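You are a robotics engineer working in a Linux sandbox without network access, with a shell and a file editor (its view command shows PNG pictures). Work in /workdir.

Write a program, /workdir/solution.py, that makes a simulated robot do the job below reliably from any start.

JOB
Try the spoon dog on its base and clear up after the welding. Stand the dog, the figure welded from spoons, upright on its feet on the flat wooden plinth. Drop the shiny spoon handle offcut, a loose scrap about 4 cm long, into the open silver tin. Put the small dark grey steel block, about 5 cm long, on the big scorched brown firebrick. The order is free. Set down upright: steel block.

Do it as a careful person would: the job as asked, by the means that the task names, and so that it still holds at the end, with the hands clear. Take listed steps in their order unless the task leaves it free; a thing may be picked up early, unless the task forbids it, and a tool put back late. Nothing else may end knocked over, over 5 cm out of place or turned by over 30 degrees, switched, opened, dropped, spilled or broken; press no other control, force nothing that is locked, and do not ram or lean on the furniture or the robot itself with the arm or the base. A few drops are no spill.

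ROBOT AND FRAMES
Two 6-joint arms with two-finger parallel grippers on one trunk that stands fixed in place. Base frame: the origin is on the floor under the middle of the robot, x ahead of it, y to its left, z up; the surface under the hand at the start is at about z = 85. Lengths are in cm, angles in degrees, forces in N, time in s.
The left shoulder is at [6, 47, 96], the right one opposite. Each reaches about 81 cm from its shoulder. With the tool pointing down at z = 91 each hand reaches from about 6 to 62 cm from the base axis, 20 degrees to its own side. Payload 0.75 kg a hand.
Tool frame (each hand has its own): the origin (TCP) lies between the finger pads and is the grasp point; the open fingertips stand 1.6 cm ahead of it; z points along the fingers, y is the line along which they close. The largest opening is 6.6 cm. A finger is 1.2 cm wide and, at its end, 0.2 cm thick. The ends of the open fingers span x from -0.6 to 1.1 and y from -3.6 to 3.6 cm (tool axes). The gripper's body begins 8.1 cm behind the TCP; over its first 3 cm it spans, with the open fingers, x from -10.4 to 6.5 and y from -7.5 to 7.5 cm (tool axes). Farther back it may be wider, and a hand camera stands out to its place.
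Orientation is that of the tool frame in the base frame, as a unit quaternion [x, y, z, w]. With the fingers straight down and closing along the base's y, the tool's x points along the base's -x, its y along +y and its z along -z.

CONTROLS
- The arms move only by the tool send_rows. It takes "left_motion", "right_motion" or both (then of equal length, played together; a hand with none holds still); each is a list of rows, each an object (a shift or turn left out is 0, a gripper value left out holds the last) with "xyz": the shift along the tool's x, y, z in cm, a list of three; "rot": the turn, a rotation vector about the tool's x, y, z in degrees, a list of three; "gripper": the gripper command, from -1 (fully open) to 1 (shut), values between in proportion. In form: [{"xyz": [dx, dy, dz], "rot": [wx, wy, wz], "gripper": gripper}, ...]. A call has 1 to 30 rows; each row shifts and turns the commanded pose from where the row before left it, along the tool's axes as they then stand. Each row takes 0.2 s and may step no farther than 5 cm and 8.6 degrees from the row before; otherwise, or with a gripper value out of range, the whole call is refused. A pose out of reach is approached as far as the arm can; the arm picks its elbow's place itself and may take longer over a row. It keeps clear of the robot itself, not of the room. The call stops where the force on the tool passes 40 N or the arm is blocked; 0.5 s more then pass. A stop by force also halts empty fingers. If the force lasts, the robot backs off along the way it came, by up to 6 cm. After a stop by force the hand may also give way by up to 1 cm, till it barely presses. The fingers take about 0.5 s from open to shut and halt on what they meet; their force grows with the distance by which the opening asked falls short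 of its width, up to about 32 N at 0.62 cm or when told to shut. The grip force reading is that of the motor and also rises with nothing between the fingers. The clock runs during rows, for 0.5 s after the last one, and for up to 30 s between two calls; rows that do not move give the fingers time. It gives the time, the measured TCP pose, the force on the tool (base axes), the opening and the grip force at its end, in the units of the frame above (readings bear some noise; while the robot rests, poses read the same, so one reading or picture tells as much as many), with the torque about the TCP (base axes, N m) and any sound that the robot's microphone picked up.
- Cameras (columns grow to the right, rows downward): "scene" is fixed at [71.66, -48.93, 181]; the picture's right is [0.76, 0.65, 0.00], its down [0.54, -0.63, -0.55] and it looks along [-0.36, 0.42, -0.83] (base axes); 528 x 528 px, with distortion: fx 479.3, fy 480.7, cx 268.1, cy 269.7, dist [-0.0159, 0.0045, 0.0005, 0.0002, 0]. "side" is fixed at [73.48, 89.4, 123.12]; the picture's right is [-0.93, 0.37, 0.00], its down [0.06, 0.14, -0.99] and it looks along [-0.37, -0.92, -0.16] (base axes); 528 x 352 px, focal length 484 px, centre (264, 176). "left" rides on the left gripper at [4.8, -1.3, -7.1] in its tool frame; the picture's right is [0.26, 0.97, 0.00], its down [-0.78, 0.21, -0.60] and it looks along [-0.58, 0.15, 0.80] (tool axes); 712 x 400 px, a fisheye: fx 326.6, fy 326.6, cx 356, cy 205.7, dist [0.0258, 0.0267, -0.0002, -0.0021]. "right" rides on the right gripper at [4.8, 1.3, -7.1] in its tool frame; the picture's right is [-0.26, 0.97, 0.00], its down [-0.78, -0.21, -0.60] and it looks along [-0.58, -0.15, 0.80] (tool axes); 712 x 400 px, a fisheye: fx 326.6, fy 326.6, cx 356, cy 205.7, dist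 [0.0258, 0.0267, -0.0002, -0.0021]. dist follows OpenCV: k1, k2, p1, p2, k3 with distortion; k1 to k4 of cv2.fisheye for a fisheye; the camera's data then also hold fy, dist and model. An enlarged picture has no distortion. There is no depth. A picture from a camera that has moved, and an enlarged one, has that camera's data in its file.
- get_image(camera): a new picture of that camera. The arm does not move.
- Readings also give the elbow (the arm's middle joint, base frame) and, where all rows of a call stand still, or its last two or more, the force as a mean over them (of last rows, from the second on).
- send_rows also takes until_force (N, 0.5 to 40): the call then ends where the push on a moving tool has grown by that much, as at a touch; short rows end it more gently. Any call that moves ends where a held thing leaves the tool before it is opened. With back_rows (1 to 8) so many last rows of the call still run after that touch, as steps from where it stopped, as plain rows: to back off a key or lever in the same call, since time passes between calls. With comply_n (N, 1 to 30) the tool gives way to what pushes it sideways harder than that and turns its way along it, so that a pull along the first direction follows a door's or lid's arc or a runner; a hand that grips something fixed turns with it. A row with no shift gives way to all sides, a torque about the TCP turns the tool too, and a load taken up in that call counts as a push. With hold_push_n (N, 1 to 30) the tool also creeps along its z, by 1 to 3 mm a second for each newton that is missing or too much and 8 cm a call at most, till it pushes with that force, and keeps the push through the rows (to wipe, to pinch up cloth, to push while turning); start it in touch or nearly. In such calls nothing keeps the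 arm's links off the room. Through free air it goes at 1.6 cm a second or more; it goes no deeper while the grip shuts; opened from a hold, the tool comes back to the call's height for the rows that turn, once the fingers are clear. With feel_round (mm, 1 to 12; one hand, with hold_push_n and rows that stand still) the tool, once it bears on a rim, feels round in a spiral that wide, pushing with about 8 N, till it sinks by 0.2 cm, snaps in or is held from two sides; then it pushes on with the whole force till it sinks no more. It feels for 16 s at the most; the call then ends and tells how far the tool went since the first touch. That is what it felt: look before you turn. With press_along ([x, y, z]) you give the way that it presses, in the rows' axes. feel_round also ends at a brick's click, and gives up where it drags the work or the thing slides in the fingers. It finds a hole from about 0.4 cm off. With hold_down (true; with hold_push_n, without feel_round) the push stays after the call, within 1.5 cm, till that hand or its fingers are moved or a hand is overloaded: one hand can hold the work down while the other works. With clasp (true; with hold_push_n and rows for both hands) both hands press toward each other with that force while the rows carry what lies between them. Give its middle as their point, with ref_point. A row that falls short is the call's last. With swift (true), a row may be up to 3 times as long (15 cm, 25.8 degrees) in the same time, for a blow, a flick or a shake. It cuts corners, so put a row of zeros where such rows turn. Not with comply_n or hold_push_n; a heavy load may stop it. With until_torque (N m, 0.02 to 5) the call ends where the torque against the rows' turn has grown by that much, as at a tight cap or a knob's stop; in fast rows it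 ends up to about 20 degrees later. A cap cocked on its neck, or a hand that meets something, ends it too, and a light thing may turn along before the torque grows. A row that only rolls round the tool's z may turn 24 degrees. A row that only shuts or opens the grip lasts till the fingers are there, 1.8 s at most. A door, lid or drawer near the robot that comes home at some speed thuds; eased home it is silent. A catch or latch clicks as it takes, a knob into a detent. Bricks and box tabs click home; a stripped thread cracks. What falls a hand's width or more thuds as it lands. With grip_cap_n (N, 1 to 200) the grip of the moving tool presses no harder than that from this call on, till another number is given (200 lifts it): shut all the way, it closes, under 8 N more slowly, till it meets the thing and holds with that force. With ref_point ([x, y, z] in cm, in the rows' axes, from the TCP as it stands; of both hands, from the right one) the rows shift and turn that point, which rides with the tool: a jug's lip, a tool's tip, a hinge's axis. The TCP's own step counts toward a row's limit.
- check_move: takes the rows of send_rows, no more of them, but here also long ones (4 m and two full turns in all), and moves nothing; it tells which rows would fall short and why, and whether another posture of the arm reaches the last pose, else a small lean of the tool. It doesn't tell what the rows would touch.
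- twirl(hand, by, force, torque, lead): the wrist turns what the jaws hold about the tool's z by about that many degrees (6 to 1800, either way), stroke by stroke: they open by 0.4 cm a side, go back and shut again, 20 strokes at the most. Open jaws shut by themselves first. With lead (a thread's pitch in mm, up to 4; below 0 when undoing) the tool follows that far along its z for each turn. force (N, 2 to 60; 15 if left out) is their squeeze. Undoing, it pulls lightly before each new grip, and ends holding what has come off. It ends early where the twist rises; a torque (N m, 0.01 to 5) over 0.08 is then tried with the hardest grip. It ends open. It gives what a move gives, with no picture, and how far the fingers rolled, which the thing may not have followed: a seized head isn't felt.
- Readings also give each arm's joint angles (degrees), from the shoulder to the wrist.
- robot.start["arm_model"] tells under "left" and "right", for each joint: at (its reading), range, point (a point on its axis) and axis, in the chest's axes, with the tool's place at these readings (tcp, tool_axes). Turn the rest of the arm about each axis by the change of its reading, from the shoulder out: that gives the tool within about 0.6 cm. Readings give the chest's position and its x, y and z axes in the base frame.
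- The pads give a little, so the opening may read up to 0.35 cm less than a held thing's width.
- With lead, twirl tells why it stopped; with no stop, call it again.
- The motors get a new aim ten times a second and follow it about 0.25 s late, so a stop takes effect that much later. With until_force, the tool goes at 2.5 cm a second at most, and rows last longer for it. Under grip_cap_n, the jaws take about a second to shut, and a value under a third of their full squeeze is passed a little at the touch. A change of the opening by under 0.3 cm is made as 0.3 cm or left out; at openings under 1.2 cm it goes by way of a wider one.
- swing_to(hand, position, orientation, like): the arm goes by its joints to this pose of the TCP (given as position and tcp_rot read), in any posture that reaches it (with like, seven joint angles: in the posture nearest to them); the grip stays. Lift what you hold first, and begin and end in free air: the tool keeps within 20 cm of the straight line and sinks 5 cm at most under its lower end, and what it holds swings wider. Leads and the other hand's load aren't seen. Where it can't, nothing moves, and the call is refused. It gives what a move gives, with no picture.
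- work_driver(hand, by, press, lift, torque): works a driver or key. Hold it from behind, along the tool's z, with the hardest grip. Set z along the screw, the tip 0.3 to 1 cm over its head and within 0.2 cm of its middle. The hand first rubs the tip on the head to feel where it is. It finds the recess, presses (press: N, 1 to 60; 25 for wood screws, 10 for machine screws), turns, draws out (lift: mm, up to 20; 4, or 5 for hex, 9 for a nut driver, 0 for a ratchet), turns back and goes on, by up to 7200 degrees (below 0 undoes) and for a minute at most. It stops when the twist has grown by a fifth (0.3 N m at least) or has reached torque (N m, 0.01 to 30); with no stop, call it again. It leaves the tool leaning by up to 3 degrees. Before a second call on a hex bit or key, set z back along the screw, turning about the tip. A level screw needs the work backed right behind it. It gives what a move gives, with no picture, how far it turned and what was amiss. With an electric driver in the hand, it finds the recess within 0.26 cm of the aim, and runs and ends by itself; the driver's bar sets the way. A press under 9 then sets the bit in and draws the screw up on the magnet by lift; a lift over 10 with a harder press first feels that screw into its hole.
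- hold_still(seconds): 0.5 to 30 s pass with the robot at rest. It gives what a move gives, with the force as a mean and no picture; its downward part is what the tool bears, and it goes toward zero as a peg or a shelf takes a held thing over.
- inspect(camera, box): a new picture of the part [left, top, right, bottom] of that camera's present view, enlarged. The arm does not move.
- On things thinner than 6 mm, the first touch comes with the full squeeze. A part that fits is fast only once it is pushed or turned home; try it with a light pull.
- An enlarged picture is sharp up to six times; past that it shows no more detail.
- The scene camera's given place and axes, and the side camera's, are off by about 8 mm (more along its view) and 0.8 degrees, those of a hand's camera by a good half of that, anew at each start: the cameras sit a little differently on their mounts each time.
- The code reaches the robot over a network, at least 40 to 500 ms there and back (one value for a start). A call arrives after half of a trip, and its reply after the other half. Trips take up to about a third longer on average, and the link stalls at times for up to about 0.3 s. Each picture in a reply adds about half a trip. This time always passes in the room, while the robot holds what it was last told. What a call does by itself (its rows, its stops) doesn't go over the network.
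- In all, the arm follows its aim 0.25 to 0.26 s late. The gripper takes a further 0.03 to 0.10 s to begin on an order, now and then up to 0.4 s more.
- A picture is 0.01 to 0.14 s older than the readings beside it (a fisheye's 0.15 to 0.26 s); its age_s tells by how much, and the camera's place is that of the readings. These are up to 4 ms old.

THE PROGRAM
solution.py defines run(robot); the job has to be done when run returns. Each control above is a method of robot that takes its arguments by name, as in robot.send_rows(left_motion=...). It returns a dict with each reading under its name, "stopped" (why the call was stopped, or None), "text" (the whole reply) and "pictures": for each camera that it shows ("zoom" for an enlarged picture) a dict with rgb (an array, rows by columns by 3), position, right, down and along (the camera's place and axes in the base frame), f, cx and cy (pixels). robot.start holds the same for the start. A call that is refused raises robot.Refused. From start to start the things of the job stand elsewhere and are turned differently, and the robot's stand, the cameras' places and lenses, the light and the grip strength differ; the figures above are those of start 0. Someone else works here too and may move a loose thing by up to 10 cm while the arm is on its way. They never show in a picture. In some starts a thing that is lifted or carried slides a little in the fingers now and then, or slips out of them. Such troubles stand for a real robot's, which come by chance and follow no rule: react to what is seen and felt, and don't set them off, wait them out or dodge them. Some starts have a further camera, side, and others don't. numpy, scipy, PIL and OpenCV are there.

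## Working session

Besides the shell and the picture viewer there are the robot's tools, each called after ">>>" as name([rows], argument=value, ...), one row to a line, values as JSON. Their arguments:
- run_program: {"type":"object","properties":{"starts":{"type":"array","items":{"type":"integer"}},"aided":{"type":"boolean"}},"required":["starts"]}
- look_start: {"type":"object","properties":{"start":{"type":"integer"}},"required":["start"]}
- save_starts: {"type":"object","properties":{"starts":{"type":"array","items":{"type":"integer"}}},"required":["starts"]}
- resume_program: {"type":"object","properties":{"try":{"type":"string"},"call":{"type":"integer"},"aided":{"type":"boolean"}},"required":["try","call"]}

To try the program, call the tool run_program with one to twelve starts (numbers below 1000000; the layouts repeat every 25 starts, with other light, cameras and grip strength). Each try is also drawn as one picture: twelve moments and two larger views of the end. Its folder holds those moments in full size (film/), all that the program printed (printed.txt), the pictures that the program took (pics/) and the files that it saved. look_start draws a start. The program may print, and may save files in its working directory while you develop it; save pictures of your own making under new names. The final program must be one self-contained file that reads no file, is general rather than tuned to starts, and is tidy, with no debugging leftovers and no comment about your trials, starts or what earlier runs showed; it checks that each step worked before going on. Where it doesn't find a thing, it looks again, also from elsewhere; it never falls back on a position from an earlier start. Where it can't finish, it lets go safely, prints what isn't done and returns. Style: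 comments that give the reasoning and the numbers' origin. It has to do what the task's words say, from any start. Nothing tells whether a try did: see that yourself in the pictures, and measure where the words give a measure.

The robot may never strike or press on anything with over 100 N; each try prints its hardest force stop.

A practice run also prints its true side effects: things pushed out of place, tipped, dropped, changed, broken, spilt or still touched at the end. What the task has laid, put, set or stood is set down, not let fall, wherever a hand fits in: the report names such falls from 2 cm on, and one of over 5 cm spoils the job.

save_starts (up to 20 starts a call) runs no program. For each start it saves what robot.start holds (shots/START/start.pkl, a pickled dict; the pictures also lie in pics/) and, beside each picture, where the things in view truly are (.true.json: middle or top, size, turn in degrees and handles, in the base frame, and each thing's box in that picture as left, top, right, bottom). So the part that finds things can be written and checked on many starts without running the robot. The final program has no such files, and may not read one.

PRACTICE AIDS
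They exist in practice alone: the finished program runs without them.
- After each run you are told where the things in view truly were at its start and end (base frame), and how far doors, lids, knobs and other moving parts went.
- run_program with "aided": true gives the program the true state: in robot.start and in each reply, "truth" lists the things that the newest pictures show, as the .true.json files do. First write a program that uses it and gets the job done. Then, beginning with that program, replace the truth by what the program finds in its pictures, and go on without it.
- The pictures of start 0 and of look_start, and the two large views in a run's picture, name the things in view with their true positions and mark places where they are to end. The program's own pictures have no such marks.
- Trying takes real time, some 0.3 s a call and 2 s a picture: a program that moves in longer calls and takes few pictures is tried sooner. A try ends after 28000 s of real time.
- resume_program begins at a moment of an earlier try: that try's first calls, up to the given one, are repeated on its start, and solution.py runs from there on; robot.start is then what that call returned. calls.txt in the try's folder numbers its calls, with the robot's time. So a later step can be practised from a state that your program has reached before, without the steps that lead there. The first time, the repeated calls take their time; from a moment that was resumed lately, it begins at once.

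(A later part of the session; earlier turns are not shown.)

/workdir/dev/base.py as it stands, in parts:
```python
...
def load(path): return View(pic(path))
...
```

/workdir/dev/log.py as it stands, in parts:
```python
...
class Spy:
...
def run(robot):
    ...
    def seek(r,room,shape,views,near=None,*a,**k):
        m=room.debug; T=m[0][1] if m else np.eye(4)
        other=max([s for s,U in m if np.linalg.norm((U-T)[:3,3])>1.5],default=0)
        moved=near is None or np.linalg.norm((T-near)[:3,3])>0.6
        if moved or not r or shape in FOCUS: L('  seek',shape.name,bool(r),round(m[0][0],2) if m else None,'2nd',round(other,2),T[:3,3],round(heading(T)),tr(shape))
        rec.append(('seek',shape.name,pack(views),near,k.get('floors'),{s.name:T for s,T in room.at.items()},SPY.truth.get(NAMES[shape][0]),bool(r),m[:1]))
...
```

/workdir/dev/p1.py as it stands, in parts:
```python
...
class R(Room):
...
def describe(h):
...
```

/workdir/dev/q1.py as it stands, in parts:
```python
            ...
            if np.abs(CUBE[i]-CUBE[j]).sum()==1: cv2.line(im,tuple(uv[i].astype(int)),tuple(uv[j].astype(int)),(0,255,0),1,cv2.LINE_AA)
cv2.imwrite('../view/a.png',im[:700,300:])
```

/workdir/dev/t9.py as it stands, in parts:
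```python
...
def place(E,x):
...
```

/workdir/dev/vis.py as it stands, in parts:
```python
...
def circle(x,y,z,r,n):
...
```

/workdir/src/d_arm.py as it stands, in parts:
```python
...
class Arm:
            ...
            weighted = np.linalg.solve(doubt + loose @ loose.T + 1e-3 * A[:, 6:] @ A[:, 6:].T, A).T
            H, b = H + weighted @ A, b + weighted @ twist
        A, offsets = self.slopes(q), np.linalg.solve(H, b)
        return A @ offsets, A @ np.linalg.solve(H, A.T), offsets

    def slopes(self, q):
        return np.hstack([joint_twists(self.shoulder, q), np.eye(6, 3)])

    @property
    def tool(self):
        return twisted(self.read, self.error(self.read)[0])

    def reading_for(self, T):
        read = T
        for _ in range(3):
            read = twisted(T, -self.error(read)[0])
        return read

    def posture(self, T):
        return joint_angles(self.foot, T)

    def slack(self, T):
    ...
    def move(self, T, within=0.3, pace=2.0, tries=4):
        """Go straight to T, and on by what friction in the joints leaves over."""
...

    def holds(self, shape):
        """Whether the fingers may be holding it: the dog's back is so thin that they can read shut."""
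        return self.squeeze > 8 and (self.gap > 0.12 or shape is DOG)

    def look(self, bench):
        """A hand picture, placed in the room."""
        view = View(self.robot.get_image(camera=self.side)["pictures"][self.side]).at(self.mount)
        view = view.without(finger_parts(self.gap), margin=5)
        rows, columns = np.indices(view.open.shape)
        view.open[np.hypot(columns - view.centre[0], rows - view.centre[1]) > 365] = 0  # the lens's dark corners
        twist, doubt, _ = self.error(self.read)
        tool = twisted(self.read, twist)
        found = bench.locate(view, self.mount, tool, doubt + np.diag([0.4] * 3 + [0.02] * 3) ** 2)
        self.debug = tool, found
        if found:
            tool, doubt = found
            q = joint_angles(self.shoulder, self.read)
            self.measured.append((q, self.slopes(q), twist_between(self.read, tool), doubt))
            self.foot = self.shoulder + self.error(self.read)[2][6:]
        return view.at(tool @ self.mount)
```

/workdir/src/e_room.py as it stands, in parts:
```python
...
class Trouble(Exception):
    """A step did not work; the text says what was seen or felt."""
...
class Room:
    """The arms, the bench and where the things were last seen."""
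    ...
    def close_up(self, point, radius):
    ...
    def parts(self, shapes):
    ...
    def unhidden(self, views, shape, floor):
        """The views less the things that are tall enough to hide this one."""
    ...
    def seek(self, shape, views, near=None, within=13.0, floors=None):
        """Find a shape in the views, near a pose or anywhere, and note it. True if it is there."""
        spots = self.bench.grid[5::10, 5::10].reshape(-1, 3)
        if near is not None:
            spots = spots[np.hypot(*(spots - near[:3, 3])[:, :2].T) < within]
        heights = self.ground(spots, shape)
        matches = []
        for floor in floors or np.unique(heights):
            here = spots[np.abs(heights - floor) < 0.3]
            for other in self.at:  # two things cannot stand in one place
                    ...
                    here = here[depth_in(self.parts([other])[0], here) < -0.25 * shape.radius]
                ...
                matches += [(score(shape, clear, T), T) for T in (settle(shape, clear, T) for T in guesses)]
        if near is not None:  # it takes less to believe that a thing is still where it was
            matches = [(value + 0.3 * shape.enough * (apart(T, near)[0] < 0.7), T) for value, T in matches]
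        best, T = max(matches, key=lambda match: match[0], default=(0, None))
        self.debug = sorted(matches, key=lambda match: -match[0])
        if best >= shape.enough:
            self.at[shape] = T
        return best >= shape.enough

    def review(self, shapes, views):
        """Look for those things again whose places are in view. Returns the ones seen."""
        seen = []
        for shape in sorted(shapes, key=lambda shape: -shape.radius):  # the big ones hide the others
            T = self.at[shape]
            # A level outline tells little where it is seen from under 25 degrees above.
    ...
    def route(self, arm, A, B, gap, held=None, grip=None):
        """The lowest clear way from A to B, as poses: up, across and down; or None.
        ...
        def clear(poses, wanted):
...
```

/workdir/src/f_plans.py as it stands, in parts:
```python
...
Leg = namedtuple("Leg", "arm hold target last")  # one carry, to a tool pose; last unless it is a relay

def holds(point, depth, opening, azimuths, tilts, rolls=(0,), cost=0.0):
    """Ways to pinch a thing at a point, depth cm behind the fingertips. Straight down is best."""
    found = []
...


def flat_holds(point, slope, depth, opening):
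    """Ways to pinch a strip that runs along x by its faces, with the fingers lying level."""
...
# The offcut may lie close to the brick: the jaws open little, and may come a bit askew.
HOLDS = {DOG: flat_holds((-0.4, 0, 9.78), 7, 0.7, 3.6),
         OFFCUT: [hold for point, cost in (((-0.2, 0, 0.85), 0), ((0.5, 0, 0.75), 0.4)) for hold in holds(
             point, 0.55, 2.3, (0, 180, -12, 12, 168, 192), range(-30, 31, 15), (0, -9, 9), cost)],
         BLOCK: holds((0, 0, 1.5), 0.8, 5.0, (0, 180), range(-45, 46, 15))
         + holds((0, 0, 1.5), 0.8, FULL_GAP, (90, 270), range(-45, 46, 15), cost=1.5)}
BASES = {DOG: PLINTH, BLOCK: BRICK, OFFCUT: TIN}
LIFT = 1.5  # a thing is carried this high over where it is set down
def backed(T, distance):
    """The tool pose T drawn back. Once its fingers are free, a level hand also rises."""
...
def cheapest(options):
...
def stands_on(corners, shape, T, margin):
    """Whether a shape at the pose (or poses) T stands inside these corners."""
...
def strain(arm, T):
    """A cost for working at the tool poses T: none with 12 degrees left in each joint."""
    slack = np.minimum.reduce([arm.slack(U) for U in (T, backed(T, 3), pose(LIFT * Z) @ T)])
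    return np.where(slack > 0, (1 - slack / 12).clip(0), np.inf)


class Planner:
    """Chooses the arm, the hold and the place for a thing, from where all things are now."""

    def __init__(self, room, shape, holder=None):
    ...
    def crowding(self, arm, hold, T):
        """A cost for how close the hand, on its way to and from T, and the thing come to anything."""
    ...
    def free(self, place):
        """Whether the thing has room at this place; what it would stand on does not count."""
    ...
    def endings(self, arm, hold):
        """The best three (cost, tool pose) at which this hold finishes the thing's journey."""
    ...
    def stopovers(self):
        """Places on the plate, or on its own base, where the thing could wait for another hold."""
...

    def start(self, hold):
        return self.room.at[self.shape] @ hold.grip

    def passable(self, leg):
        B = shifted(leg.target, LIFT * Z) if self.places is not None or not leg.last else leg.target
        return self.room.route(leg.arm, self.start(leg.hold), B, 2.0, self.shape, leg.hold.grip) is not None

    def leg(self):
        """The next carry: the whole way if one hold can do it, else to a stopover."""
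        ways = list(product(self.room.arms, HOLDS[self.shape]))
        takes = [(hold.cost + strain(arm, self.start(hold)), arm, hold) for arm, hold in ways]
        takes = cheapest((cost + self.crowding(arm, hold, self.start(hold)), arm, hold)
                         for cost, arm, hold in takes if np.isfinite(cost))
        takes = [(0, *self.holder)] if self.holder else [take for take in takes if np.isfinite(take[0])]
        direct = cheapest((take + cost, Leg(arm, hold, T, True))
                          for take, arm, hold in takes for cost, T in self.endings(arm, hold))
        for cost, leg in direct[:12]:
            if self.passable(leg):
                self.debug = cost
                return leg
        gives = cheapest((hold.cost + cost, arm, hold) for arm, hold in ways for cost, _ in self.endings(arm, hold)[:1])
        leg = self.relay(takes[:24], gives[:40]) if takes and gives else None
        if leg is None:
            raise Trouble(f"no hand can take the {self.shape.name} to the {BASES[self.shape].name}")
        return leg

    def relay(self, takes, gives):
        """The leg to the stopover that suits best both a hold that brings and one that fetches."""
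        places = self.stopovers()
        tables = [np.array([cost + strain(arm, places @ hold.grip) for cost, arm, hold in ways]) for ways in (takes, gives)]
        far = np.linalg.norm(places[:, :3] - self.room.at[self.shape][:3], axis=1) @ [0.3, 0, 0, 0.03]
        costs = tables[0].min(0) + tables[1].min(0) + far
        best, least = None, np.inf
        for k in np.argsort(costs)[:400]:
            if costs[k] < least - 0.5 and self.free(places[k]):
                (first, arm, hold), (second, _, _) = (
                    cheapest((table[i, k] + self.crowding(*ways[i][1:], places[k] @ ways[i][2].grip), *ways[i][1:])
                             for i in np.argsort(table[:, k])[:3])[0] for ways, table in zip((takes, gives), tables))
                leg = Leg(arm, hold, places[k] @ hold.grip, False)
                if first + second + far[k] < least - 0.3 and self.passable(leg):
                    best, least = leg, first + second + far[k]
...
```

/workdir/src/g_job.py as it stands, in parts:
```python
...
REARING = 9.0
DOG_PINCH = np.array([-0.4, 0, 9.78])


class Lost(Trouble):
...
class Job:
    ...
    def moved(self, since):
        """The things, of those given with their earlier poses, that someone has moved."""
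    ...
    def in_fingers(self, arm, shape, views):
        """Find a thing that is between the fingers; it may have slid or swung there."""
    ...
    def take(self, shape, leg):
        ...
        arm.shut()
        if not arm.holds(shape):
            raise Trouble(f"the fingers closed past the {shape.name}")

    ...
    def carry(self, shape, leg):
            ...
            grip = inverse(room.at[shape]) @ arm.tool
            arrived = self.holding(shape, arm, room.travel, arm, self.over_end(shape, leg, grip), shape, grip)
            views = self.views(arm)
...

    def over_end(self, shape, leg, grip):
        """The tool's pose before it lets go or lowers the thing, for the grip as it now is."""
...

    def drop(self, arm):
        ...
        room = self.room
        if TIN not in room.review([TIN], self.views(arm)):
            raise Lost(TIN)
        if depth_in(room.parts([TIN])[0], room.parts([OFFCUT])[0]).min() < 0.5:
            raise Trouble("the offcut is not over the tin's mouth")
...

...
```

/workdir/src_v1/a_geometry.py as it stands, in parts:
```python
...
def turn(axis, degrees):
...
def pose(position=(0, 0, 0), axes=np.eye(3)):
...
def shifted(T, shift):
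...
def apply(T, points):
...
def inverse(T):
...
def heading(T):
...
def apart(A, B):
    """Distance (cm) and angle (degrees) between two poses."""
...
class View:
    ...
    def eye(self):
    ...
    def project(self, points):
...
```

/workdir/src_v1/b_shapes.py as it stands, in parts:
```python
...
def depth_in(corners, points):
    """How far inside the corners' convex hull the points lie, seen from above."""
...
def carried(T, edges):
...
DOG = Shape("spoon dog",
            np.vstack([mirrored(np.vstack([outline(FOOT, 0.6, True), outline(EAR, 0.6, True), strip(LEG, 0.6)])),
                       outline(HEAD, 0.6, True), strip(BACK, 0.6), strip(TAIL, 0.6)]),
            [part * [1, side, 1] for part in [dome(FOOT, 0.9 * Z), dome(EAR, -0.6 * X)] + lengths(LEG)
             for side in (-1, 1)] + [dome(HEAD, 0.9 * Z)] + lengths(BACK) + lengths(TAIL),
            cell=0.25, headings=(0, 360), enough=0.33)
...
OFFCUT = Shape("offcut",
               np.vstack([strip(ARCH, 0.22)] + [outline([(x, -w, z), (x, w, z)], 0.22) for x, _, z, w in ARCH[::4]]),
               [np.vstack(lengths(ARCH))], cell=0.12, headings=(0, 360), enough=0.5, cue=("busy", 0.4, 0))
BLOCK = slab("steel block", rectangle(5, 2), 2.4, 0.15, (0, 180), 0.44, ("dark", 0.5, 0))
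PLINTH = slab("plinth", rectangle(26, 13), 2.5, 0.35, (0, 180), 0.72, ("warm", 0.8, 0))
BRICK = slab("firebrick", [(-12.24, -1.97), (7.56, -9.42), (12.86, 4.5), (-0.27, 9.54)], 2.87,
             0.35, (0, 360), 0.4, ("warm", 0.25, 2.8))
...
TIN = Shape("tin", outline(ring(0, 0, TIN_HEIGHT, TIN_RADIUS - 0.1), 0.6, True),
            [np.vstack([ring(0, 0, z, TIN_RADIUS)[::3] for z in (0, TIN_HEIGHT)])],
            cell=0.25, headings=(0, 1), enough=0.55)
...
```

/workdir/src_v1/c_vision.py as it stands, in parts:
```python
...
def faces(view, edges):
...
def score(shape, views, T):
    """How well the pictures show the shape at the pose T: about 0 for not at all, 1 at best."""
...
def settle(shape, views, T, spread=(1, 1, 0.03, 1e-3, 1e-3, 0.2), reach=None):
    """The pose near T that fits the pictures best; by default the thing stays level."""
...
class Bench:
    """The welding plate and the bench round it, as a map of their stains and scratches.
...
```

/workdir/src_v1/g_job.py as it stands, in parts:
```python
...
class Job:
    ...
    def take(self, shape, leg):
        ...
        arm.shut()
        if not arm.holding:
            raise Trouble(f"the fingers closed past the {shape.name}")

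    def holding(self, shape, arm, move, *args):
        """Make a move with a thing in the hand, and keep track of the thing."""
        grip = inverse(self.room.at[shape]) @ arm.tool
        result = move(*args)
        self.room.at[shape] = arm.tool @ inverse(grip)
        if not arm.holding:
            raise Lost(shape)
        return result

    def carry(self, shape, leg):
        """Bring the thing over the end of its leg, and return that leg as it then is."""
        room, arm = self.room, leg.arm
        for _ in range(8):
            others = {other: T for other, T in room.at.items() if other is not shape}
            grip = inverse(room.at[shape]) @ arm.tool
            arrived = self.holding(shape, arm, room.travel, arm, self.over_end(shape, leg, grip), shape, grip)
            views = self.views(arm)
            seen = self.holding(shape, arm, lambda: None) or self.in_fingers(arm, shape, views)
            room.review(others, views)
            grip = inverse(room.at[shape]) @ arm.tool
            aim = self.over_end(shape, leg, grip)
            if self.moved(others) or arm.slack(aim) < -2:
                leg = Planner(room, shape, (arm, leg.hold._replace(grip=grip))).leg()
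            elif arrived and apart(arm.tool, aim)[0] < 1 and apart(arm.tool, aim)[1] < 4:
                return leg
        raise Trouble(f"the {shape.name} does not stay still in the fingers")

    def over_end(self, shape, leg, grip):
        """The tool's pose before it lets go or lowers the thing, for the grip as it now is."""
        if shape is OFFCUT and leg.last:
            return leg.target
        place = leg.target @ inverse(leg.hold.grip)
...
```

```bash
cd /workdir; sed 's/  */ /g' runs/024_start0/out.txt | cut -c1-170 | awk '/PLAN spoon dog/{exit} 1' ; sed -n 24,30p runs/024_start0/calls.txt; ls runs/024_start0/pics | grep png | tr '\n' ' '
```

```text
[8] plate [np.float64(0.61), np.float64(0.34)]
[8] seek tin True 0.92 2nd 0.32 [ 71.14 -20.25 85. ] 1 | true [ 71.11 -20.25 90.7 ] yaw 3 tilt 0
[8] seek spoon dog True 0.47 2nd 0.2 [ 42.71 -13.98 87. ] 29 | true [ 42.7 -13.89 96.2 ] yaw 28 tilt 0
[8] seek plinth True 0.95 2nd 0.68 [ 39.22 -35.35 86.99] 8 | true [ 39.14 -35.3 88.2 ] yaw -172 tilt 0
[8] seek firebrick True 0.66 2nd 0.46 [40.96 5.04 87. ] 0 | true [40.97 5.1 88.5 ] yaw 0 tilt 0
[9] travel right True [ 26. -27. 113.] (5, 3) left 0.4 gap 6.59
[10] look right (260, 322) [-0.51 -1.37 -0.12] [-0.6 -3.1 3.4]
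[11] travel right True [ 24. -47. 114.] (5, 3) left 0.3 gap 6.59
[12] travel left True [ 24. 4. 113.] (5, 3) left 0.4 gap 6.59
[13] look left (378, 492) [-0.8 -1.67 0.21] [-1.4 1.5 -2.4]
[13] seek steel block True 0.63 2nd 0.35 [24.85 -7.67 87. ] 79 | true [24.69 -7.62 88.2 ] yaw 79 tilt 0
[13] seek offcut True 0.61 2nd 0.38 [29.62 7.79 87.01] 67 | true [29.47 7.78 87.5 ] yaw 68 tilt 6
[13] PLAN steel block left az-0 roll0 tilt-0 cost 1.4 last [42.82 6.1 92.19]
[14] open [ 23.3 2.49 113.56]
[15] travel left True [25. -7. 96.] (5, 3) left 0.2 gap 5.0
[17] seek steel block True 0.63 2nd 0.2 [24.83 -7.68 87. ] 79 | true [24.69 -7.62 88.2 ] yaw 79 tilt 0
[17] seek offcut True 0.85 2nd 0.21 [29.37 7.16 87.01] 72 | true [29.47 7.78 87.5 ] yaw 68 tilt 6
[20] move True left [-0.01 0.02 0.09] 0.2
[22] seek steel block True 0.61 2nd 0.19 [24.84 -7.68 87. ] 79 | true [24.69 -7.62 88.2 ] yaw 79 tilt 0
[24] move True left [-0.03 -0.06 -0.07] 0.2
[26] seek steel block True 0.52 2nd 0.28 [24.84 -7.67 86.99] 79 | true [24.69 -7.62 88.2 ] yaw 79 tilt 0
[27] shut gap 1.95 32.2
[28] STOP [] stopped in row 10 (left hand): the force on the tool passed its limit at 40 N (the readings are from after the stop); the commanded pose is now the measured 
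[28] travel left False [43. 6. 94.] (5, 1.2) left 21.1 gap 1.95
[30] in fingers 0.69 [25.82 -6.74 91.52] pitch -0.7 roll -0.1 chg [ 0.08 0.09 -0.12] [-0.4 0.1 1. ] | true [25.69 -6.82 92.8 ] yaw 81 tilt 1
[31] travel left True [43. 6. 94.] (5, 1.2) left 0.3 gap 1.95
[32] look left (163, 197) [-0.26 0.32 0.03] [-0.2 0. 0. ]
[33] in fingers 0.7 [42.55 5.92 91.54] pitch -1.1 roll 0.4 chg [ 0.43 0.14 -0.09] [ 0.4 -1.4 -0.2] | true [42.47 5.81 93. ] yaw 104 tilt 1
[35] move True left [ 0.07 0.09 -0.28] 0.4
[36] press left [0.01 0.08 0.06] behind [-0.01 -0.08 0.36] gap 1.95 [-0.8, 0.8, 4.8]
[37] relax [42.81 5.98 92.26] [-12.2, 13.2, -8.8]
[38] open [42.82 5.95 92.31]
[39] open [42.81 5.93 92.36]
[42] seek steel block True 0.55 2nd 0.35 [42.85 5.63 89.87] 106 | true [42.77 5.61 91.1 ] yaw 106 tilt 0
24 53.3 s send_rows
25 53.5 s get_image
26 54.0 s inspect
27 56.2 s send_rows
28 58.9 s send_rows
29 59.1 s get_image
30 59.7 s inspect
000_left.png 000_right.png 000_scene.png 000_side.png 003_zoom.png 004_zoom.png 005_zoom.png 007_zoom.png 008_zoom.png 009_zoom.png 012_right.png 016_left.png 020_left.png 021_zoom.png 027_left.png 028_zoom.png 032_left.png 033_zoom.png 037_left.png 038_zoom.png 041_left.png 042_zoom.png 052_left.png 053_zoom.png 061_right.png 062_zoom.png 067_right.png 068_zoom.png 074_right.png 075_zoom.png 080_right.png 081_zoom.png 085_right.png 087_zoom.png 090_right.png 091_zoom.png 095_right.png 097_zoom.png 
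```

```bash
cd /workdir/dev && cat > recs.py <<'EOF'
from base import *
SH={s.name:s for s in (DOG,BLOCK,OFFCUT,PLINTH,BRICK,TIN)}
OFFS={DOG:180,BLOCK:90,OFFCUT:180,PLINTH:0,BRICK:90,TIN:0}
class Run:
    def __init__(s,d):
        s.d=d if d.startswith('/') else '/workdir/runs/'+d
        s.rec=pickle.load(open(s.d+'/rec.pkl','rb'))
        calls=[int(l.split()[0]) for l in open(s.d+'/calls.txt') if l.split()[-1] in('get_image','inspect')]
        files=sorted(f[:-4] for f in glob.glob(s.d+'/pics/*.png') if not os.path.basename(f).startswith('000'))
        files.sort(key=lambda f:int(os.path.basename(f).split('_')[0]))
        s.file=dict(zip(calls,files)); s.cache={}
        p=[r for r in s.rec if r[0]=='plate'][-1]; s.plate,s.W=p[1],p[2]
    def views(s,packed):
        out=[]
        for n,kind,frame,bits,shape in packed:
            if n not in s.cache:
                if len(s.cache)>12: s.cache.clear()
                s.cache[n]=load(s.file[n])
            v=s.cache[n].at(frame); v.open=np.unpackbits(bits)[:shape[0]*shape[1]].reshape(shape); v.n=n; v.kind=kind; out.append(v)
        return out
    def room(s,at):
        r=Room.__new__(Room); r.bench=s.__dict__.setdefault('bench',Bench(s.plate)); r.at={SH[k]:T for k,T in at.items()}; return r
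    def true(s,shape,t):
        c=apply(s.W,t['centre']); h={DOG:9.2,BLOCK:1.2,OFFCUT:.5,PLINTH:1.25,BRICK:1.45,TIN:5.75}[shape]
        return pose(c-h*Z,turn(Z,t['yaw']+OFFS[shape]+heading(s.W)))
EOF
cat > q4.py <<'EOF'
from recs import *
import collections
rng=np.random.default_rng(0); pos=collections.defaultdict(list); neg=collections.defaultdict(list)
for d in sys.argv[1:]:
    run=Run(d); seen=set(); k=0
    for r in run.rec:
        if r[0]!='seek' or r[3] is None or not r[6] or r[4] is None: continue
        _,name,packed,near,floors,at,t,ok,m=r; shape=SH[name]
        if t['tilt']>8 or packed[-1][0]>130: continue
        Tt=run.true(shape,t)
        if np.linalg.norm((Tt-near)[:3,3])>1.2: continue
        room=run.room(at); views=room.unhidden(run.views(packed),shape,near[2,3])
        T=settle(shape,views,near); sc=score(shape,views,T)
        pos[name].append((round(sc,2),d,packed[-1][0],[round(score(shape,[v],T),2) for v in views][-2:]))
        for _ in range(2):
            a=rng.uniform(0,7); U=shifted(near,rng.uniform(3,10)*np.array([np.cos(a),np.sin(a),0])); V=settle(shape,views,U)
            if apart(U,V)[0]<.7: neg[name].append(round(score(shape,views,V),2))
pickle.dump((dict(pos),dict(neg)),open(f'/tmp/q4_{os.getpid()}.pkl','wb'))
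EOF
rm -f /tmp/q4_*; (timeout 570 python3 q4.py 020_start1 020_start13 020_start4 020_start7 024_start0 024_start1 & timeout 570 python3 q4.py 020_start8 020_start9 023_start0 023_start4 024_start7 024_start8; wait)
python3 - <<'EOF'
import pickle,glob,collections,numpy as np
P=collections.defaultdict(list);N=collections.defaultdict(list)
for f in glob.glob('/tmp/q4_*.pkl'):
    p,n=pickle.load(open(f,'rb'))
    for k in p:P[k]+=p[k]
    for k in n:N[k]+=n[k]
for k in P:
    v=sorted(P[k]); print(k,len(v),'pos pct',np.percentile([x[0] for x in v],[0,5,25,50]).round(2),'neg',len(N[k]),np.percentile(N[k],[50,90,99,100]).round(2))
    for x in v[:4]: print('    ',float(x[0]),x[1],x[2],[float(y) for y in x[3]])
EOF
```

```text
plinth 83 pos pct [0.28 0.38 0.6  0.88] neg 102 [0.05 0.4  0.75 0.78]
     0.28 024_start0 48 [0.28]
     0.31 023_start0 51 [0.31, 0.0]
     0.35 024_start1 49 [0.35]
     0.37 023_start0 57 [0.32, 0.05]
firebrick 107 pos pct [0.29 0.42 0.57 0.65] neg 147 [0.05 0.21 0.42 0.46]
     0.29 024_start1 16 [0.29, 0.0]
     0.33 020_start7 80 [0.33, 0.0]
     0.33 024_start1 20 [0.33]
     0.36 024_start0 63 [0.36]
spoon dog 90 pos pct [0.29 0.42 0.48 0.54] neg 161 [0.03 0.09 0.14 0.17]
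     0.29 020_start1 111 [0.29, 0.0]
     0.41 023_start4 15 [0.41, 0.02]
     0.42 023_start0 22 [0.41, 0.01]
     0.42 023_start0 25 [0.42, 0.02]
tin 38 pos pct [0.42 0.46 0.57 0.86] neg 61 [0.01 0.08 0.4  0.62]
     0.42 020_start9 99 [0.42, 0.0]
     0.43 020_start1 45 [0.0, 0.43]
     0.46 020_start1 18 [0.46, 0.0]
     0.46 020_start9 65 [0.46, 0.0]
steel block 93 pos pct [0.23 0.29 0.39 0.52] neg 180 [0.   0.11 0.23 0.37]
     0.23 020_start7 111 [0.13, 0.32]
     0.23 020_start7 127 [0.13, 0.33]
     0.26 020_start7 69 [0.26, 0.0]
     0.27 020_start7 72 [0.27, 0.0]
offcut 66 pos pct [0.42 0.55 0.66 0.68] neg 123 [0.02 0.18 0.26 0.29]
     0.42 020_start4 28 [0.3, 0.14]
     0.51 020_start13 24 [0.38, 0.46]
     0.54 020_start1 25 [0.27, 0.43]
     0.54 020_start13 20 [0.67, 0.4]
```

```bash
cd /workdir/dev && cat > q5.py <<'EOF'
from recs import *
ims=[]
for spec in sys.argv[2:]:
    d,n=spec.split(':'); run=Run(d); shape=eval(sys.argv[1])
    r=[r for r in run.rec if r[0]=='seek' and r[1]==shape.name and r[2][-1][0] in (int(n),int(n)-1,int(n)+1)][0]
    _,name,packed,near,floors,at,t,ok,m=r; room=run.room(at); Tt=run.true(shape,t)
    views=room.unhidden(run.views(packed),shape,Tt[2,3]); T=settle(shape,views,Tt if near is None else near)
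    for v in views[-2:]:
        im=v.rgb[...,::-1].copy(); im[v.open==0]=(im[v.open==0]*.6+np.array([0,0,80])).astype(np.uint8)
        c=v.project(T[:3,3]+Z); rad=max(30,int(1.8*shape.radius*v.focal[0]/np.linalg.norm(T[:3,3]-v.eye))); k=360/(2*rad)
        M=np.array([[k,0,180-k*c[0]],[0,k,180-k*c[1]]]); im=cv2.warpAffine(im,M,(360,360),flags=cv2.INTER_CUBIC)
        E=carried(T,shape.edges); E=E[faces(v,E)]
        for u in v.project(E[:,:3])@M[:,:2].T+M[:,2]: cv2.circle(im,tuple(u.astype(int)),1,(0,255,0),-1)
        cv2.putText(im,f'{spec} {score(shape,[v],T):.2f}',(4,16),0,.5,(0,255,255),1); ims.append(im)
while len(ims)%4: ims.append(ims[0]*0)
cv2.imwrite('../view/a.png',np.vstack([np.hstack(ims[i:i+4]) for i in range(0,len(ims),4)]))
EOF
python3 q5.py BLOCK 020_start7:69 020_start7:111 024_start1:36 020_start8:71
```

```text
(no output)
```

View /workdir/view/a.png

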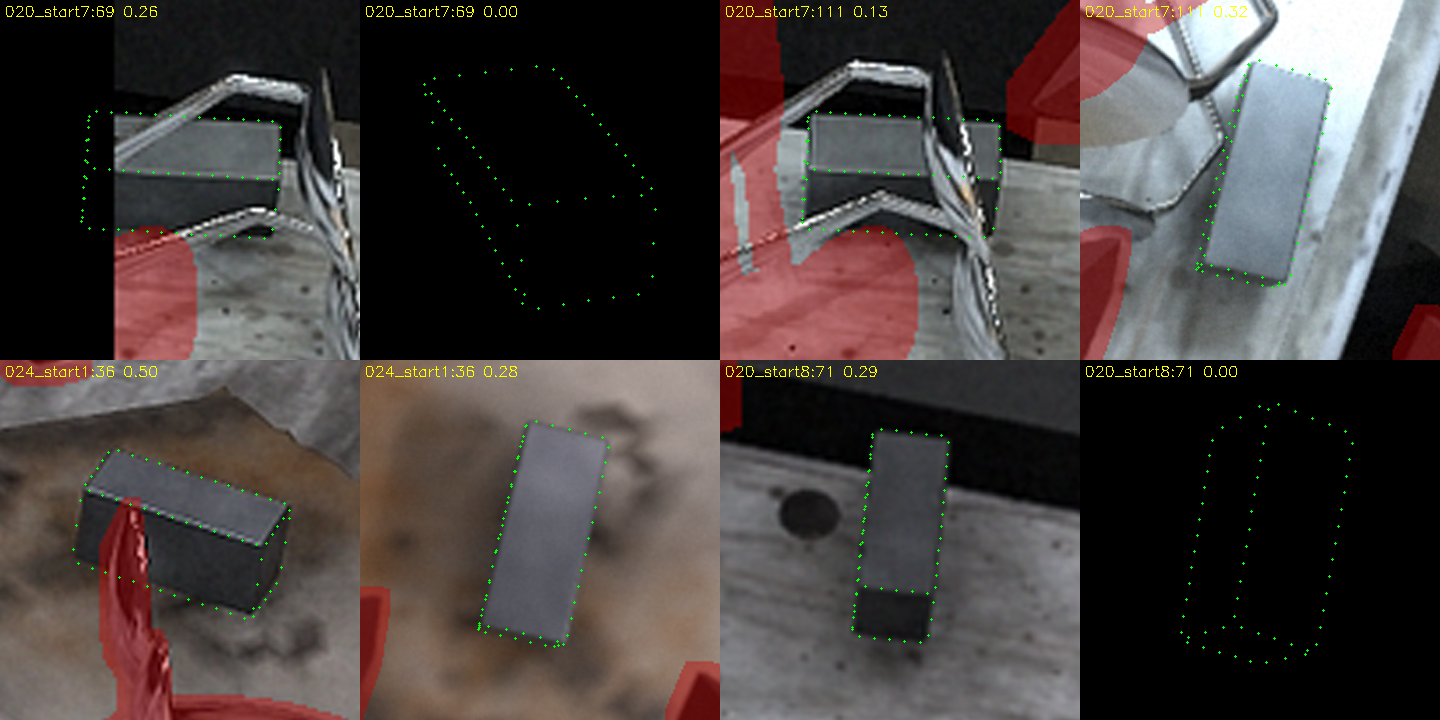

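```bash
cd /workdir && for d in runs/0{08,17,20,23,24}_start*; do [ -f $d/out.txt ] && { echo "== $d: $(sed 's/  */ /g' $d/out.txt | grep -B1 "not where it was" | grep -E "seek" | cut -c1-140 | head -3)"; }; done
```

```text
== runs/008_start1: 
== runs/008_start13: 
== runs/008_start6: 
== runs/008_start7: 
== runs/017_start0: [80] seek steel block True 0.69 2nd 0.35 [28.85 -1.63 87. ] 80 | true [28.68 -1.62 88.2 ] yaw 80 tilt 0
== runs/017_start4: [71] seek offcut True 0.79 2nd 0.42 [30.02 34.9 87.02] 67 | true [29.77 34.93 87.5 ] yaw 68 tilt 6
== runs/020_start1: [72] seek offcut True 0.84 2nd 0.44 [33.68 34.47 87.01] -112 | true [33.46 34.46 87.5 ] yaw 69 tilt 6
== runs/020_start13: 
== runs/020_start4: [210] seek steel block True 0.7 2nd 0.37 [33.71 22.22 86.98] 82 | true [33.53 22.22 88.2 ] yaw 82 tilt 0
== runs/020_start7: 
== runs/020_start8: 
== runs/020_start9: [94] seek spoon dog True 0.5 2nd 0.15 [41.63 13.55 87.13] 27 | true [41.54 13.65 96.2 ] yaw 27 tilt 0
== runs/023_start0: [17] seek steel block True 0.71 2nd 0.2 [31.81 -6.48 87. ] 76 | true [31.69 -6.41 88.2 ] yaw 76 tilt 0
[52] seek tin True 0.55 2nd 0.35 [ 72.33 -21.01 85.01] 0 | true [ 71.11 -20.25 90.7 ] yaw 3 tilt 0
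== runs/023_start4: 
== runs/024_start0: 
== runs/024_start1: 
== runs/024_start7: 
== runs/024_start8: 
```

```bash
cd /workdir && python3 - <<'EOF'
p='src/f_plans.py'; s=open(p).read()
a=s.index('    def start(self, hold):')
s=s[:a]+'''    def start(self, hold):
        return self.room.at[self.shape] @ hold.grip

    def passable(self, leg, place):
        """Whether the leg can be made with the thing standing at this place."""
        end = shifted(leg.target, LIFT * Z) if self.places is not None or not leg.last else leg.target
        return self.room.route(leg.arm, place @ leg.hold.grip, end, 2.0, self.shape, leg.hold.grip) is not None

    def takes(self, place, ways):
        """The (cost, arm, hold) by which the thing can be taken at a place, or left there."""
        takes = [(hold.cost + strain(arm, place @ hold.grip), arm, hold) for arm, hold in ways]
        takes = [(cost + self.crowding(arm, hold, place @ hold.grip), arm, hold)
                 for cost, arm, hold in takes if np.isfinite(cost)]
        return cheapest(take for take in takes if np.isfinite(take[0]))

    def finish(self, place, takes):
        """The cheapest (cost, leg) that brings the thing from a place to the end of its journey."""
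        legs = cheapest((take + cost, Leg(arm, hold, T, True))
                        for take, arm, hold in takes for cost, T in self.endings(arm, hold)
                        if not wraps(arm, place @ hold.grip, T))
        return next(((cost, leg) for cost, leg in legs[:8] if self.passable(leg, place)), (np.inf, None))

    def leg(self):
        """The next carry: the whole way if one hold can do it, else to a stopover."""
        here, ways = self.room.at[self.shape], list(product(self.room.arms, HOLDS[self.shape]))
        takes = [(0, *self.holder)] if self.holder else self.takes(here, ways)
        self.debug, leg = self.finish(here, takes)
        if leg is None and takes:
            leg = self.relay(takes[:24], ways)
        if leg is None:
            raise Trouble(f"no hand can take the {self.shape.name} to the {BASES[self.shape].name}")
        return leg

    def relay(self, takes, ways):
        """The leg to the stopover that suits best both a hold that brings and one that fetches."""
        here, places = self.room.at[self.shape], self.stopovers()
        gives = cheapest((hold.cost + cost, arm, hold) for arm, hold in ways for cost, _ in self.endings(arm, hold)[:1])[:40]
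        if not gives:
            return None
        brought = [cost + strain(arm, places @ hold.grip) + np.where(wraps(arm, here @ hold.grip, places @ hold.grip), np.inf, 0)
                   for cost, arm, hold in takes]
        fetched = [cost + strain(arm, places @ hold.grip)
                   + np.where(wraps(arm, self.endings(arm, hold)[0][1], places @ hold.grip), np.inf, 0)
                   for cost, arm, hold in gives]
        brought, fetched = np.array(brought), np.array(fetched)
        far = np.linalg.norm(places[:, :3] - here[:3], axis=1) @ [0.3, 0, 0, 0.03]
        costs = brought.min(0) + fetched.min(0) + far
        best, least = None, np.inf
        for k in np.argsort(costs)[:400]:
            if costs[k] < least - 0.5 and self.free(places[k]):
                first, arm, hold = cheapest((brought[i, k] + self.crowding(*takes[i][1:], places[k] @ takes[i][2].grip), *takes[i][1:])
                                            for i in np.argsort(brought[:, k])[:3])[0]
                leg = Leg(arm, hold, places[k] @ hold.grip, False)
                if first + fetched[:, k].min() + far[k] < least - 0.3:
                    second, _ = self.finish(places[k], self.takes(places[k], [gives[i][1:] for i in np.argsort(fetched[:, k])[:3]]))
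                    if first + second + far[k] < least - 0.3 and self.passable(leg, here):
                        best, least = leg, first + second + far[k]
        self.debug = least
        return best
'''
s=s.replace('''class Planner:''','''def wraps(arm, A, B):
    """Whether the short way between two tool poses would roll the forearm past its stop."""
    return np.abs(arm.posture(A) - arm.posture(B))[..., 3] > 180


class Planner:''')
open(p,'w').write(s)

p='src/e_room.py'; s=open(p).read()
s=s.replace('''        if near is not None:  # it takes less to believe that a thing is still where it was
            matches = [(value + 0.3 * shape.enough * (apart(T, near)[0] < 0.7), T) for value, T in matches]
        best, T = max(matches, key=lambda match: match[0], default=(0, None))
        self.debug = sorted(matches, key=lambda match: -match[0])
        if best >= shape.enough:
            self.at[shape] = T
        return best >= shape.enough
''','''        self.debug = sorted(matches, key=lambda match: -match[0])
        believed = []
        for value, T in matches:
            still = near is not None and apart(T, near)[0] < 1  # which takes less to believe
            if value >= (0.55 if still else 1) * shape.enough:
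                believed.append((value + 0.1 * still * shape.enough, T))
        if believed:
            self.at[shape] = max(believed, key=lambda match: match[0])[1]
        return bool(believed)
''')
open(p,'w').write(s)
p='dev/log.py'; s=open(p).read()
s=s.replace("m=room.debug; T=m[0][1] if m else np.eye(4)","m=room.debug; m=[x for x in m if x[1] is room.at.get(shape)]+m if r else m; T=m[0][1] if m else np.eye(4)")
open(p,'w').write(s)
EOF
cd dev; cat > p4.py <<'EOF'
from p1 import *
def disturb(room,shape,rng):
    for _ in range(200):
        a=rng.uniform(0,7); T=shifted(room.at[shape],rng.uniform(4,10)*np.array([np.cos(a),np.sin(a),0]))@pose(axes=turn(Z,rng.normal(0,5)))
        if shape is TIN:
            if depth_in(room.bench.corners,T[None,:3,3])[0]>-5.5 or T[0,3]>80: continue
        elif shape in(PLINTH,BRICK):
            if depth_in(room.bench.corners,T[None,:3,3])[0]<3: continue
        elif not stands_on(room.bench.corners,shape,T,0): continue
        b=apply(T,shape.body); ob=np.vstack([apply(U,s.body) for s,U in room.at.items() if s is not shape])
        if cKDTree(ob).query(b)[0].min()<1.2: continue
        if any(depth_in(room.parts([s])[0],b[b[:,2]<90]).max()>-.5 for s in(PLINTH,BRICK) if s is not shape): continue
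        d=(T-room.at[shape])[:2,3]; room.at[shape]=T; return d
if __name__=='__main__':
 for seed in range(int(sys.argv[1]),int(sys.argv[2])):
  rng=np.random.default_rng(seed); n=seed%25; room=R(n); who=[eval(x) for x in os.environ.get('W','DOG,PLINTH,BRICK').split(',')]; who=who[rng.integers(len(who))]
  d=disturb(room,who,rng); out=[]
  for shape in [eval(x) for x in os.environ.get("S","BLOCK,DOG").split(",")]:
    for k in range(3):
        t0=time.time(); pl=Planner(room,shape)
        try: leg=pl.leg()
        except Trouble as e: out.append(f'FAIL {shape.name} {time.time()-t0:.0f}s'); break
        room.at[shape]=leg.target@inverse(leg.hold.grip)
        if pl.debug>3 or not leg.last or k: out.append(f'{shape.name[-5:]} {leg.arm.side[0]} {describe(leg.hold)} c{pl.debug:.1f} {"" if leg.last else "RELAY"} {time.time()-t0:.0f}s')
        if leg.last: break
    if shape is OFFCUT: room.at.pop(OFFCUT)
  if out: print(seed,who.name,d,' | '.join(out),flush=True)
EOF
S=BLOCK,DOG python3 p1.py 9; (timeout 500 python3 p4.py 0 40 > /tmp/a.txt 2>&1 &  timeout 500 python3 p4.py 40 80 > /tmp/b.txt 2>&1; wait); cat /tmp/a.txt /tmp/b.txt
```

```text
 9  block left  az 180 roll   0 tilt  -0 cost 1.1 -> [2.  0.7 2.9] 150 [ 0. 68.  9.] 3.5s
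 9 on dog left  dir -60 camhead cost 2.9 RELAY [38.2 -5.2 89.5] 15 [148.  42. -72.] 6.0s
 9 on dog left  dir -90 camtail cost 0.1 -> [0.  0.  2.5] 180 [-104.   65.   23.] 0.4s
1 plinth [4.54 1.76] n dog l dir -50 camhead c4.0  0s
2 firebrick [-4.1 -7.3] n dog r dir  50 camhead c9.0 RELAY 9s | n dog l dir -60 camhead c2.4  0s
4 firebrick [-2.78 -5.61] n dog l dir -50 camhead c4.0  0s
6 plinth [-4.59  4.18] n dog l dir -50 camhead c4.9  0s
9 plinth [4.12 0.6 ] n dog l dir -60 camhead c4.0 RELAY 13s | n dog l dir-100 camtail c1.3  0s
11 spoon dog [-1.68  4.52] block l az  90 roll   0 tilt -30 c4.7 RELAY 14s | block l az  -0 roll   0 tilt  -0 c1.3  3s | n dog l dir -50 camhead c4.9  0s
13 firebrick [ 8.48 -2.59] block l az  90 roll   0 tilt -30 c4.2  1s
14 spoon dog [-6.71  4.74] block l az -90 roll   0 tilt -30 c6.5 RELAY 14s | block l az  -0 roll   0 tilt  -0 c1.5  2s | n dog r dir  70 camtail c3.0 RELAY 12s | n dog l dir -90 camtail c1.5  0s
21 spoon dog [6.88 6.9 ] n dog r dir  70 camtail c3.2 RELAY 4s | n dog r dir -60 camhead c1.9  1s
22 firebrick [ 3.93 -1.77] n dog l dir -80 camhead c3.8  0s
26 firebrick [ 6.05 -4.06] block l az  -0 roll   0 tilt -30 c2.4 RELAY 11s | block l az 180 roll   0 tilt  -0 c1.3  3s | n dog l dir -50 camhead c4.1  0s
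27 spoon dog [-2.77  3.83] n dog l dir -50 camhead c4.0  1s
30 spoon dog [-4.51  0.63] block l az 180 roll   0 tilt -30 c3.5  2s
31 plinth [7.15 3.67] n dog l dir -60 camhead c3.0 RELAY 5s | n dog l dir -80 camtail c0.4  0s
32 firebrick [-4.07 -4.76] n dog l dir -50 camhead c5.0  0s
33 firebrick [-3.43 -5.11] n dog l dir -50 camhead c4.9  0s
34 spoon dog [ 5.37 -0.97] n dog l dir -60 camhead c3.0 RELAY 6s | n dog l dir -90 camtail c0.1  0s
35 spoon dog [-9.59 -0.65] n dog l dir-100 camhead c3.2  1s
36 plinth [-8.78  3.25] n dog l dir -50 camhead c4.0  0s
38 spoon dog [-1.47  8.19] block r az 180 roll   0 tilt -30 c4.6  2s | n dog r dir  70 camtail c2.0 RELAY 7s | n dog r dir -70 camtail c0.7  1s
39 firebrick [-5.35 -6.92] FAIL spoon dog 9s
51 plinth [-3.03  4.63] n dog l dir -50 camhead c4.1  0s
52 firebrick [-4.55 -5.48] n dog l dir -50 camhead c4.3  0s
56 plinth [9.82 1.17] n dog l dir -50 camhead c4.9  0s
57 spoon dog [-4.58  1.85] FAIL steel block 10s | n dog l dir -50 camhead c4.9  0s
58 plinth [ 5.42 -0.68] n dog l dir -70 camtail c4.3  0s
59 firebrick [ 4.12 -2.26] n dog l dir -60 camhead c2.9 RELAY 6s | n dog l dir -90 camtail c0.1  0s
60 spoon dog [4.25 0.82] n dog r dir  50 camhead c7.9 RELAY 8s | n dog l dir -60 camhead c2.2  0s
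61 plinth [ 5.12 -6.18] n dog l dir -50 camhead c4.9  0s
63 plinth [4.08 3.19] block r az 180 roll   0 tilt -30 c3.1  2s
64 plinth [-3.81 -2.19] n dog l dir -50 camhead c4.9  0s
68 plinth [ 7.57 -2.72] n dog l dir -60 camhead c3.0  1s
69 spoon dog [-4.04  0.32] block l az  90 roll   0 tilt  45 c6.8  1s
76 plinth [6.61 4.67] n dog l dir -50 camhead c4.0  0s
79 spoon dog [8.36 4.58] FAIL spoon dog 0s
```

```bash
cd /workdir && python3 - <<'EOF'
p='src/f_plans.py'; s=open(p).read()
s=s.replace('''    """A cost for working at the tool poses T: none with 12 degrees left in each joint."""
    slack = np.minimum.reduce([arm.slack(U) for U in (T, backed(T, 3), pose(LIFT * Z) @ T)])
    return np.where(slack > 0, (1 - slack / 12).clip(0), np.inf)
''','''    """A cost for working at the tool poses T: none with 12 degrees left in each joint.

    With the elbow nearly straight, friction reads as a large force and sets off false stops.
    """
    slack = np.minimum.reduce([arm.slack(U) for U in (T, backed(T, 3), pose(LIFT * Z) @ T)])
    straight = (1 - (arm.posture(T)[..., 2] - 32) / 25).clip(0)
    return np.where(slack > 0, (1 - slack / 12).clip(0) + straight, np.inf)
''')
s=s.replace('''HOLDS = {DOG: flat_holds((-0.4, 0, 9.78), 7, 0.7, 3.6),''','''DOG_PINCH = np.array([-0.4, 0, 9.78])
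HOLDS = {DOG: flat_holds(DOG_PINCH, 7, 0.7, 3.6),''')
s=s.replace("opening,\n                          (askew / 40) ** 2 + 0.5 * (axes[0, 0] > 0)))","opening, (askew / 40) ** 2))")
open(p,'w').write(s)

p='src/d_arm.py'; s=open(p).read()
a=s.index('    def holds(self'); b=s.index('    def look(self')
s=s[:a]+'''    @property
    def holding(self):
        """Empty fingers shut to 0; the thinnest thing, the dog's back, leaves 0.2 cm."""
        return self.gap > 0.1 and self.squeeze > 8

'''+s[b:]
open(p,'w').write(s)

p='src/g_job.py'; s=open(p).read()
s=s.replace("DOG_PINCH = np.array([-0.4, 0, 9.78])\n","")
a=s.index('        if not arm.holds(shape):\n            raise Trouble(f"the fingers closed'); b=s.index('    def over_end(self')
s=s[:a]+'''        if not arm.holding:
            raise Trouble(f"the fingers closed past the {shape.name}")

    def with_load(self, shape, arm, move, *args):
        """Make a move with a thing in the hand, and keep track of the thing."""
        grip = inverse(self.room.at[shape]) @ arm.tool
        result = move(*args)
        self.room.at[shape] = arm.tool @ inverse(grip)
        # The dog's back can slide in behind the pads, where shut fingers still carry it.
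        if not arm.holding and not (shape is DOG and self.in_fingers(arm, DOG, self.views(arm))):
            raise Lost(shape)
        return result

    def carry(self, shape, leg):
        """Bring the thing over the end of its leg, and return that leg as it then is."""
        room, arm, base = self.room, leg.arm, BASES[shape]
        for _ in range(8):
            others = {other: T for other, T in room.at.items() if other is not shape}
            grip = inverse(room.at[shape]) @ arm.tool
            arrived = self.with_load(shape, arm, room.travel, arm, self.over_end(shape, leg, grip), shape, grip)
            views = self.views(arm)
            self.in_fingers(arm, shape, views)
            if base not in room.review(others, views) and arrived and leg.last:
                if not room.seek(base, [room.close_up(others[base][:3, 3], 32)], others[base]):
                    raise Lost(base)
            grip = inverse(room.at[shape]) @ arm.tool
            aim = self.over_end(shape, leg, grip)
            if self.moved(others) or arm.slack(aim) < -2:
                leg = Planner(room, shape, (arm, leg.hold._replace(grip=grip))).leg()
            elif arrived and apart(arm.tool, aim)[0] < 1 and apart(arm.tool, aim)[1] < 4:
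                return leg
        raise Trouble(f"the {shape.name} does not stay still in the fingers")

'''+s[b:]
s=s.replace("self.holding(shape","self.with_load(shape").replace("arm.holds(shape)","arm.holding")
s=s.replace('''        if TIN not in room.review([TIN], self.views(arm)):
            raise Lost(TIN)
''','')
open(p,'w').write(s)
EOF
./build.sh dev/log.py
```

```text
(no output)
```

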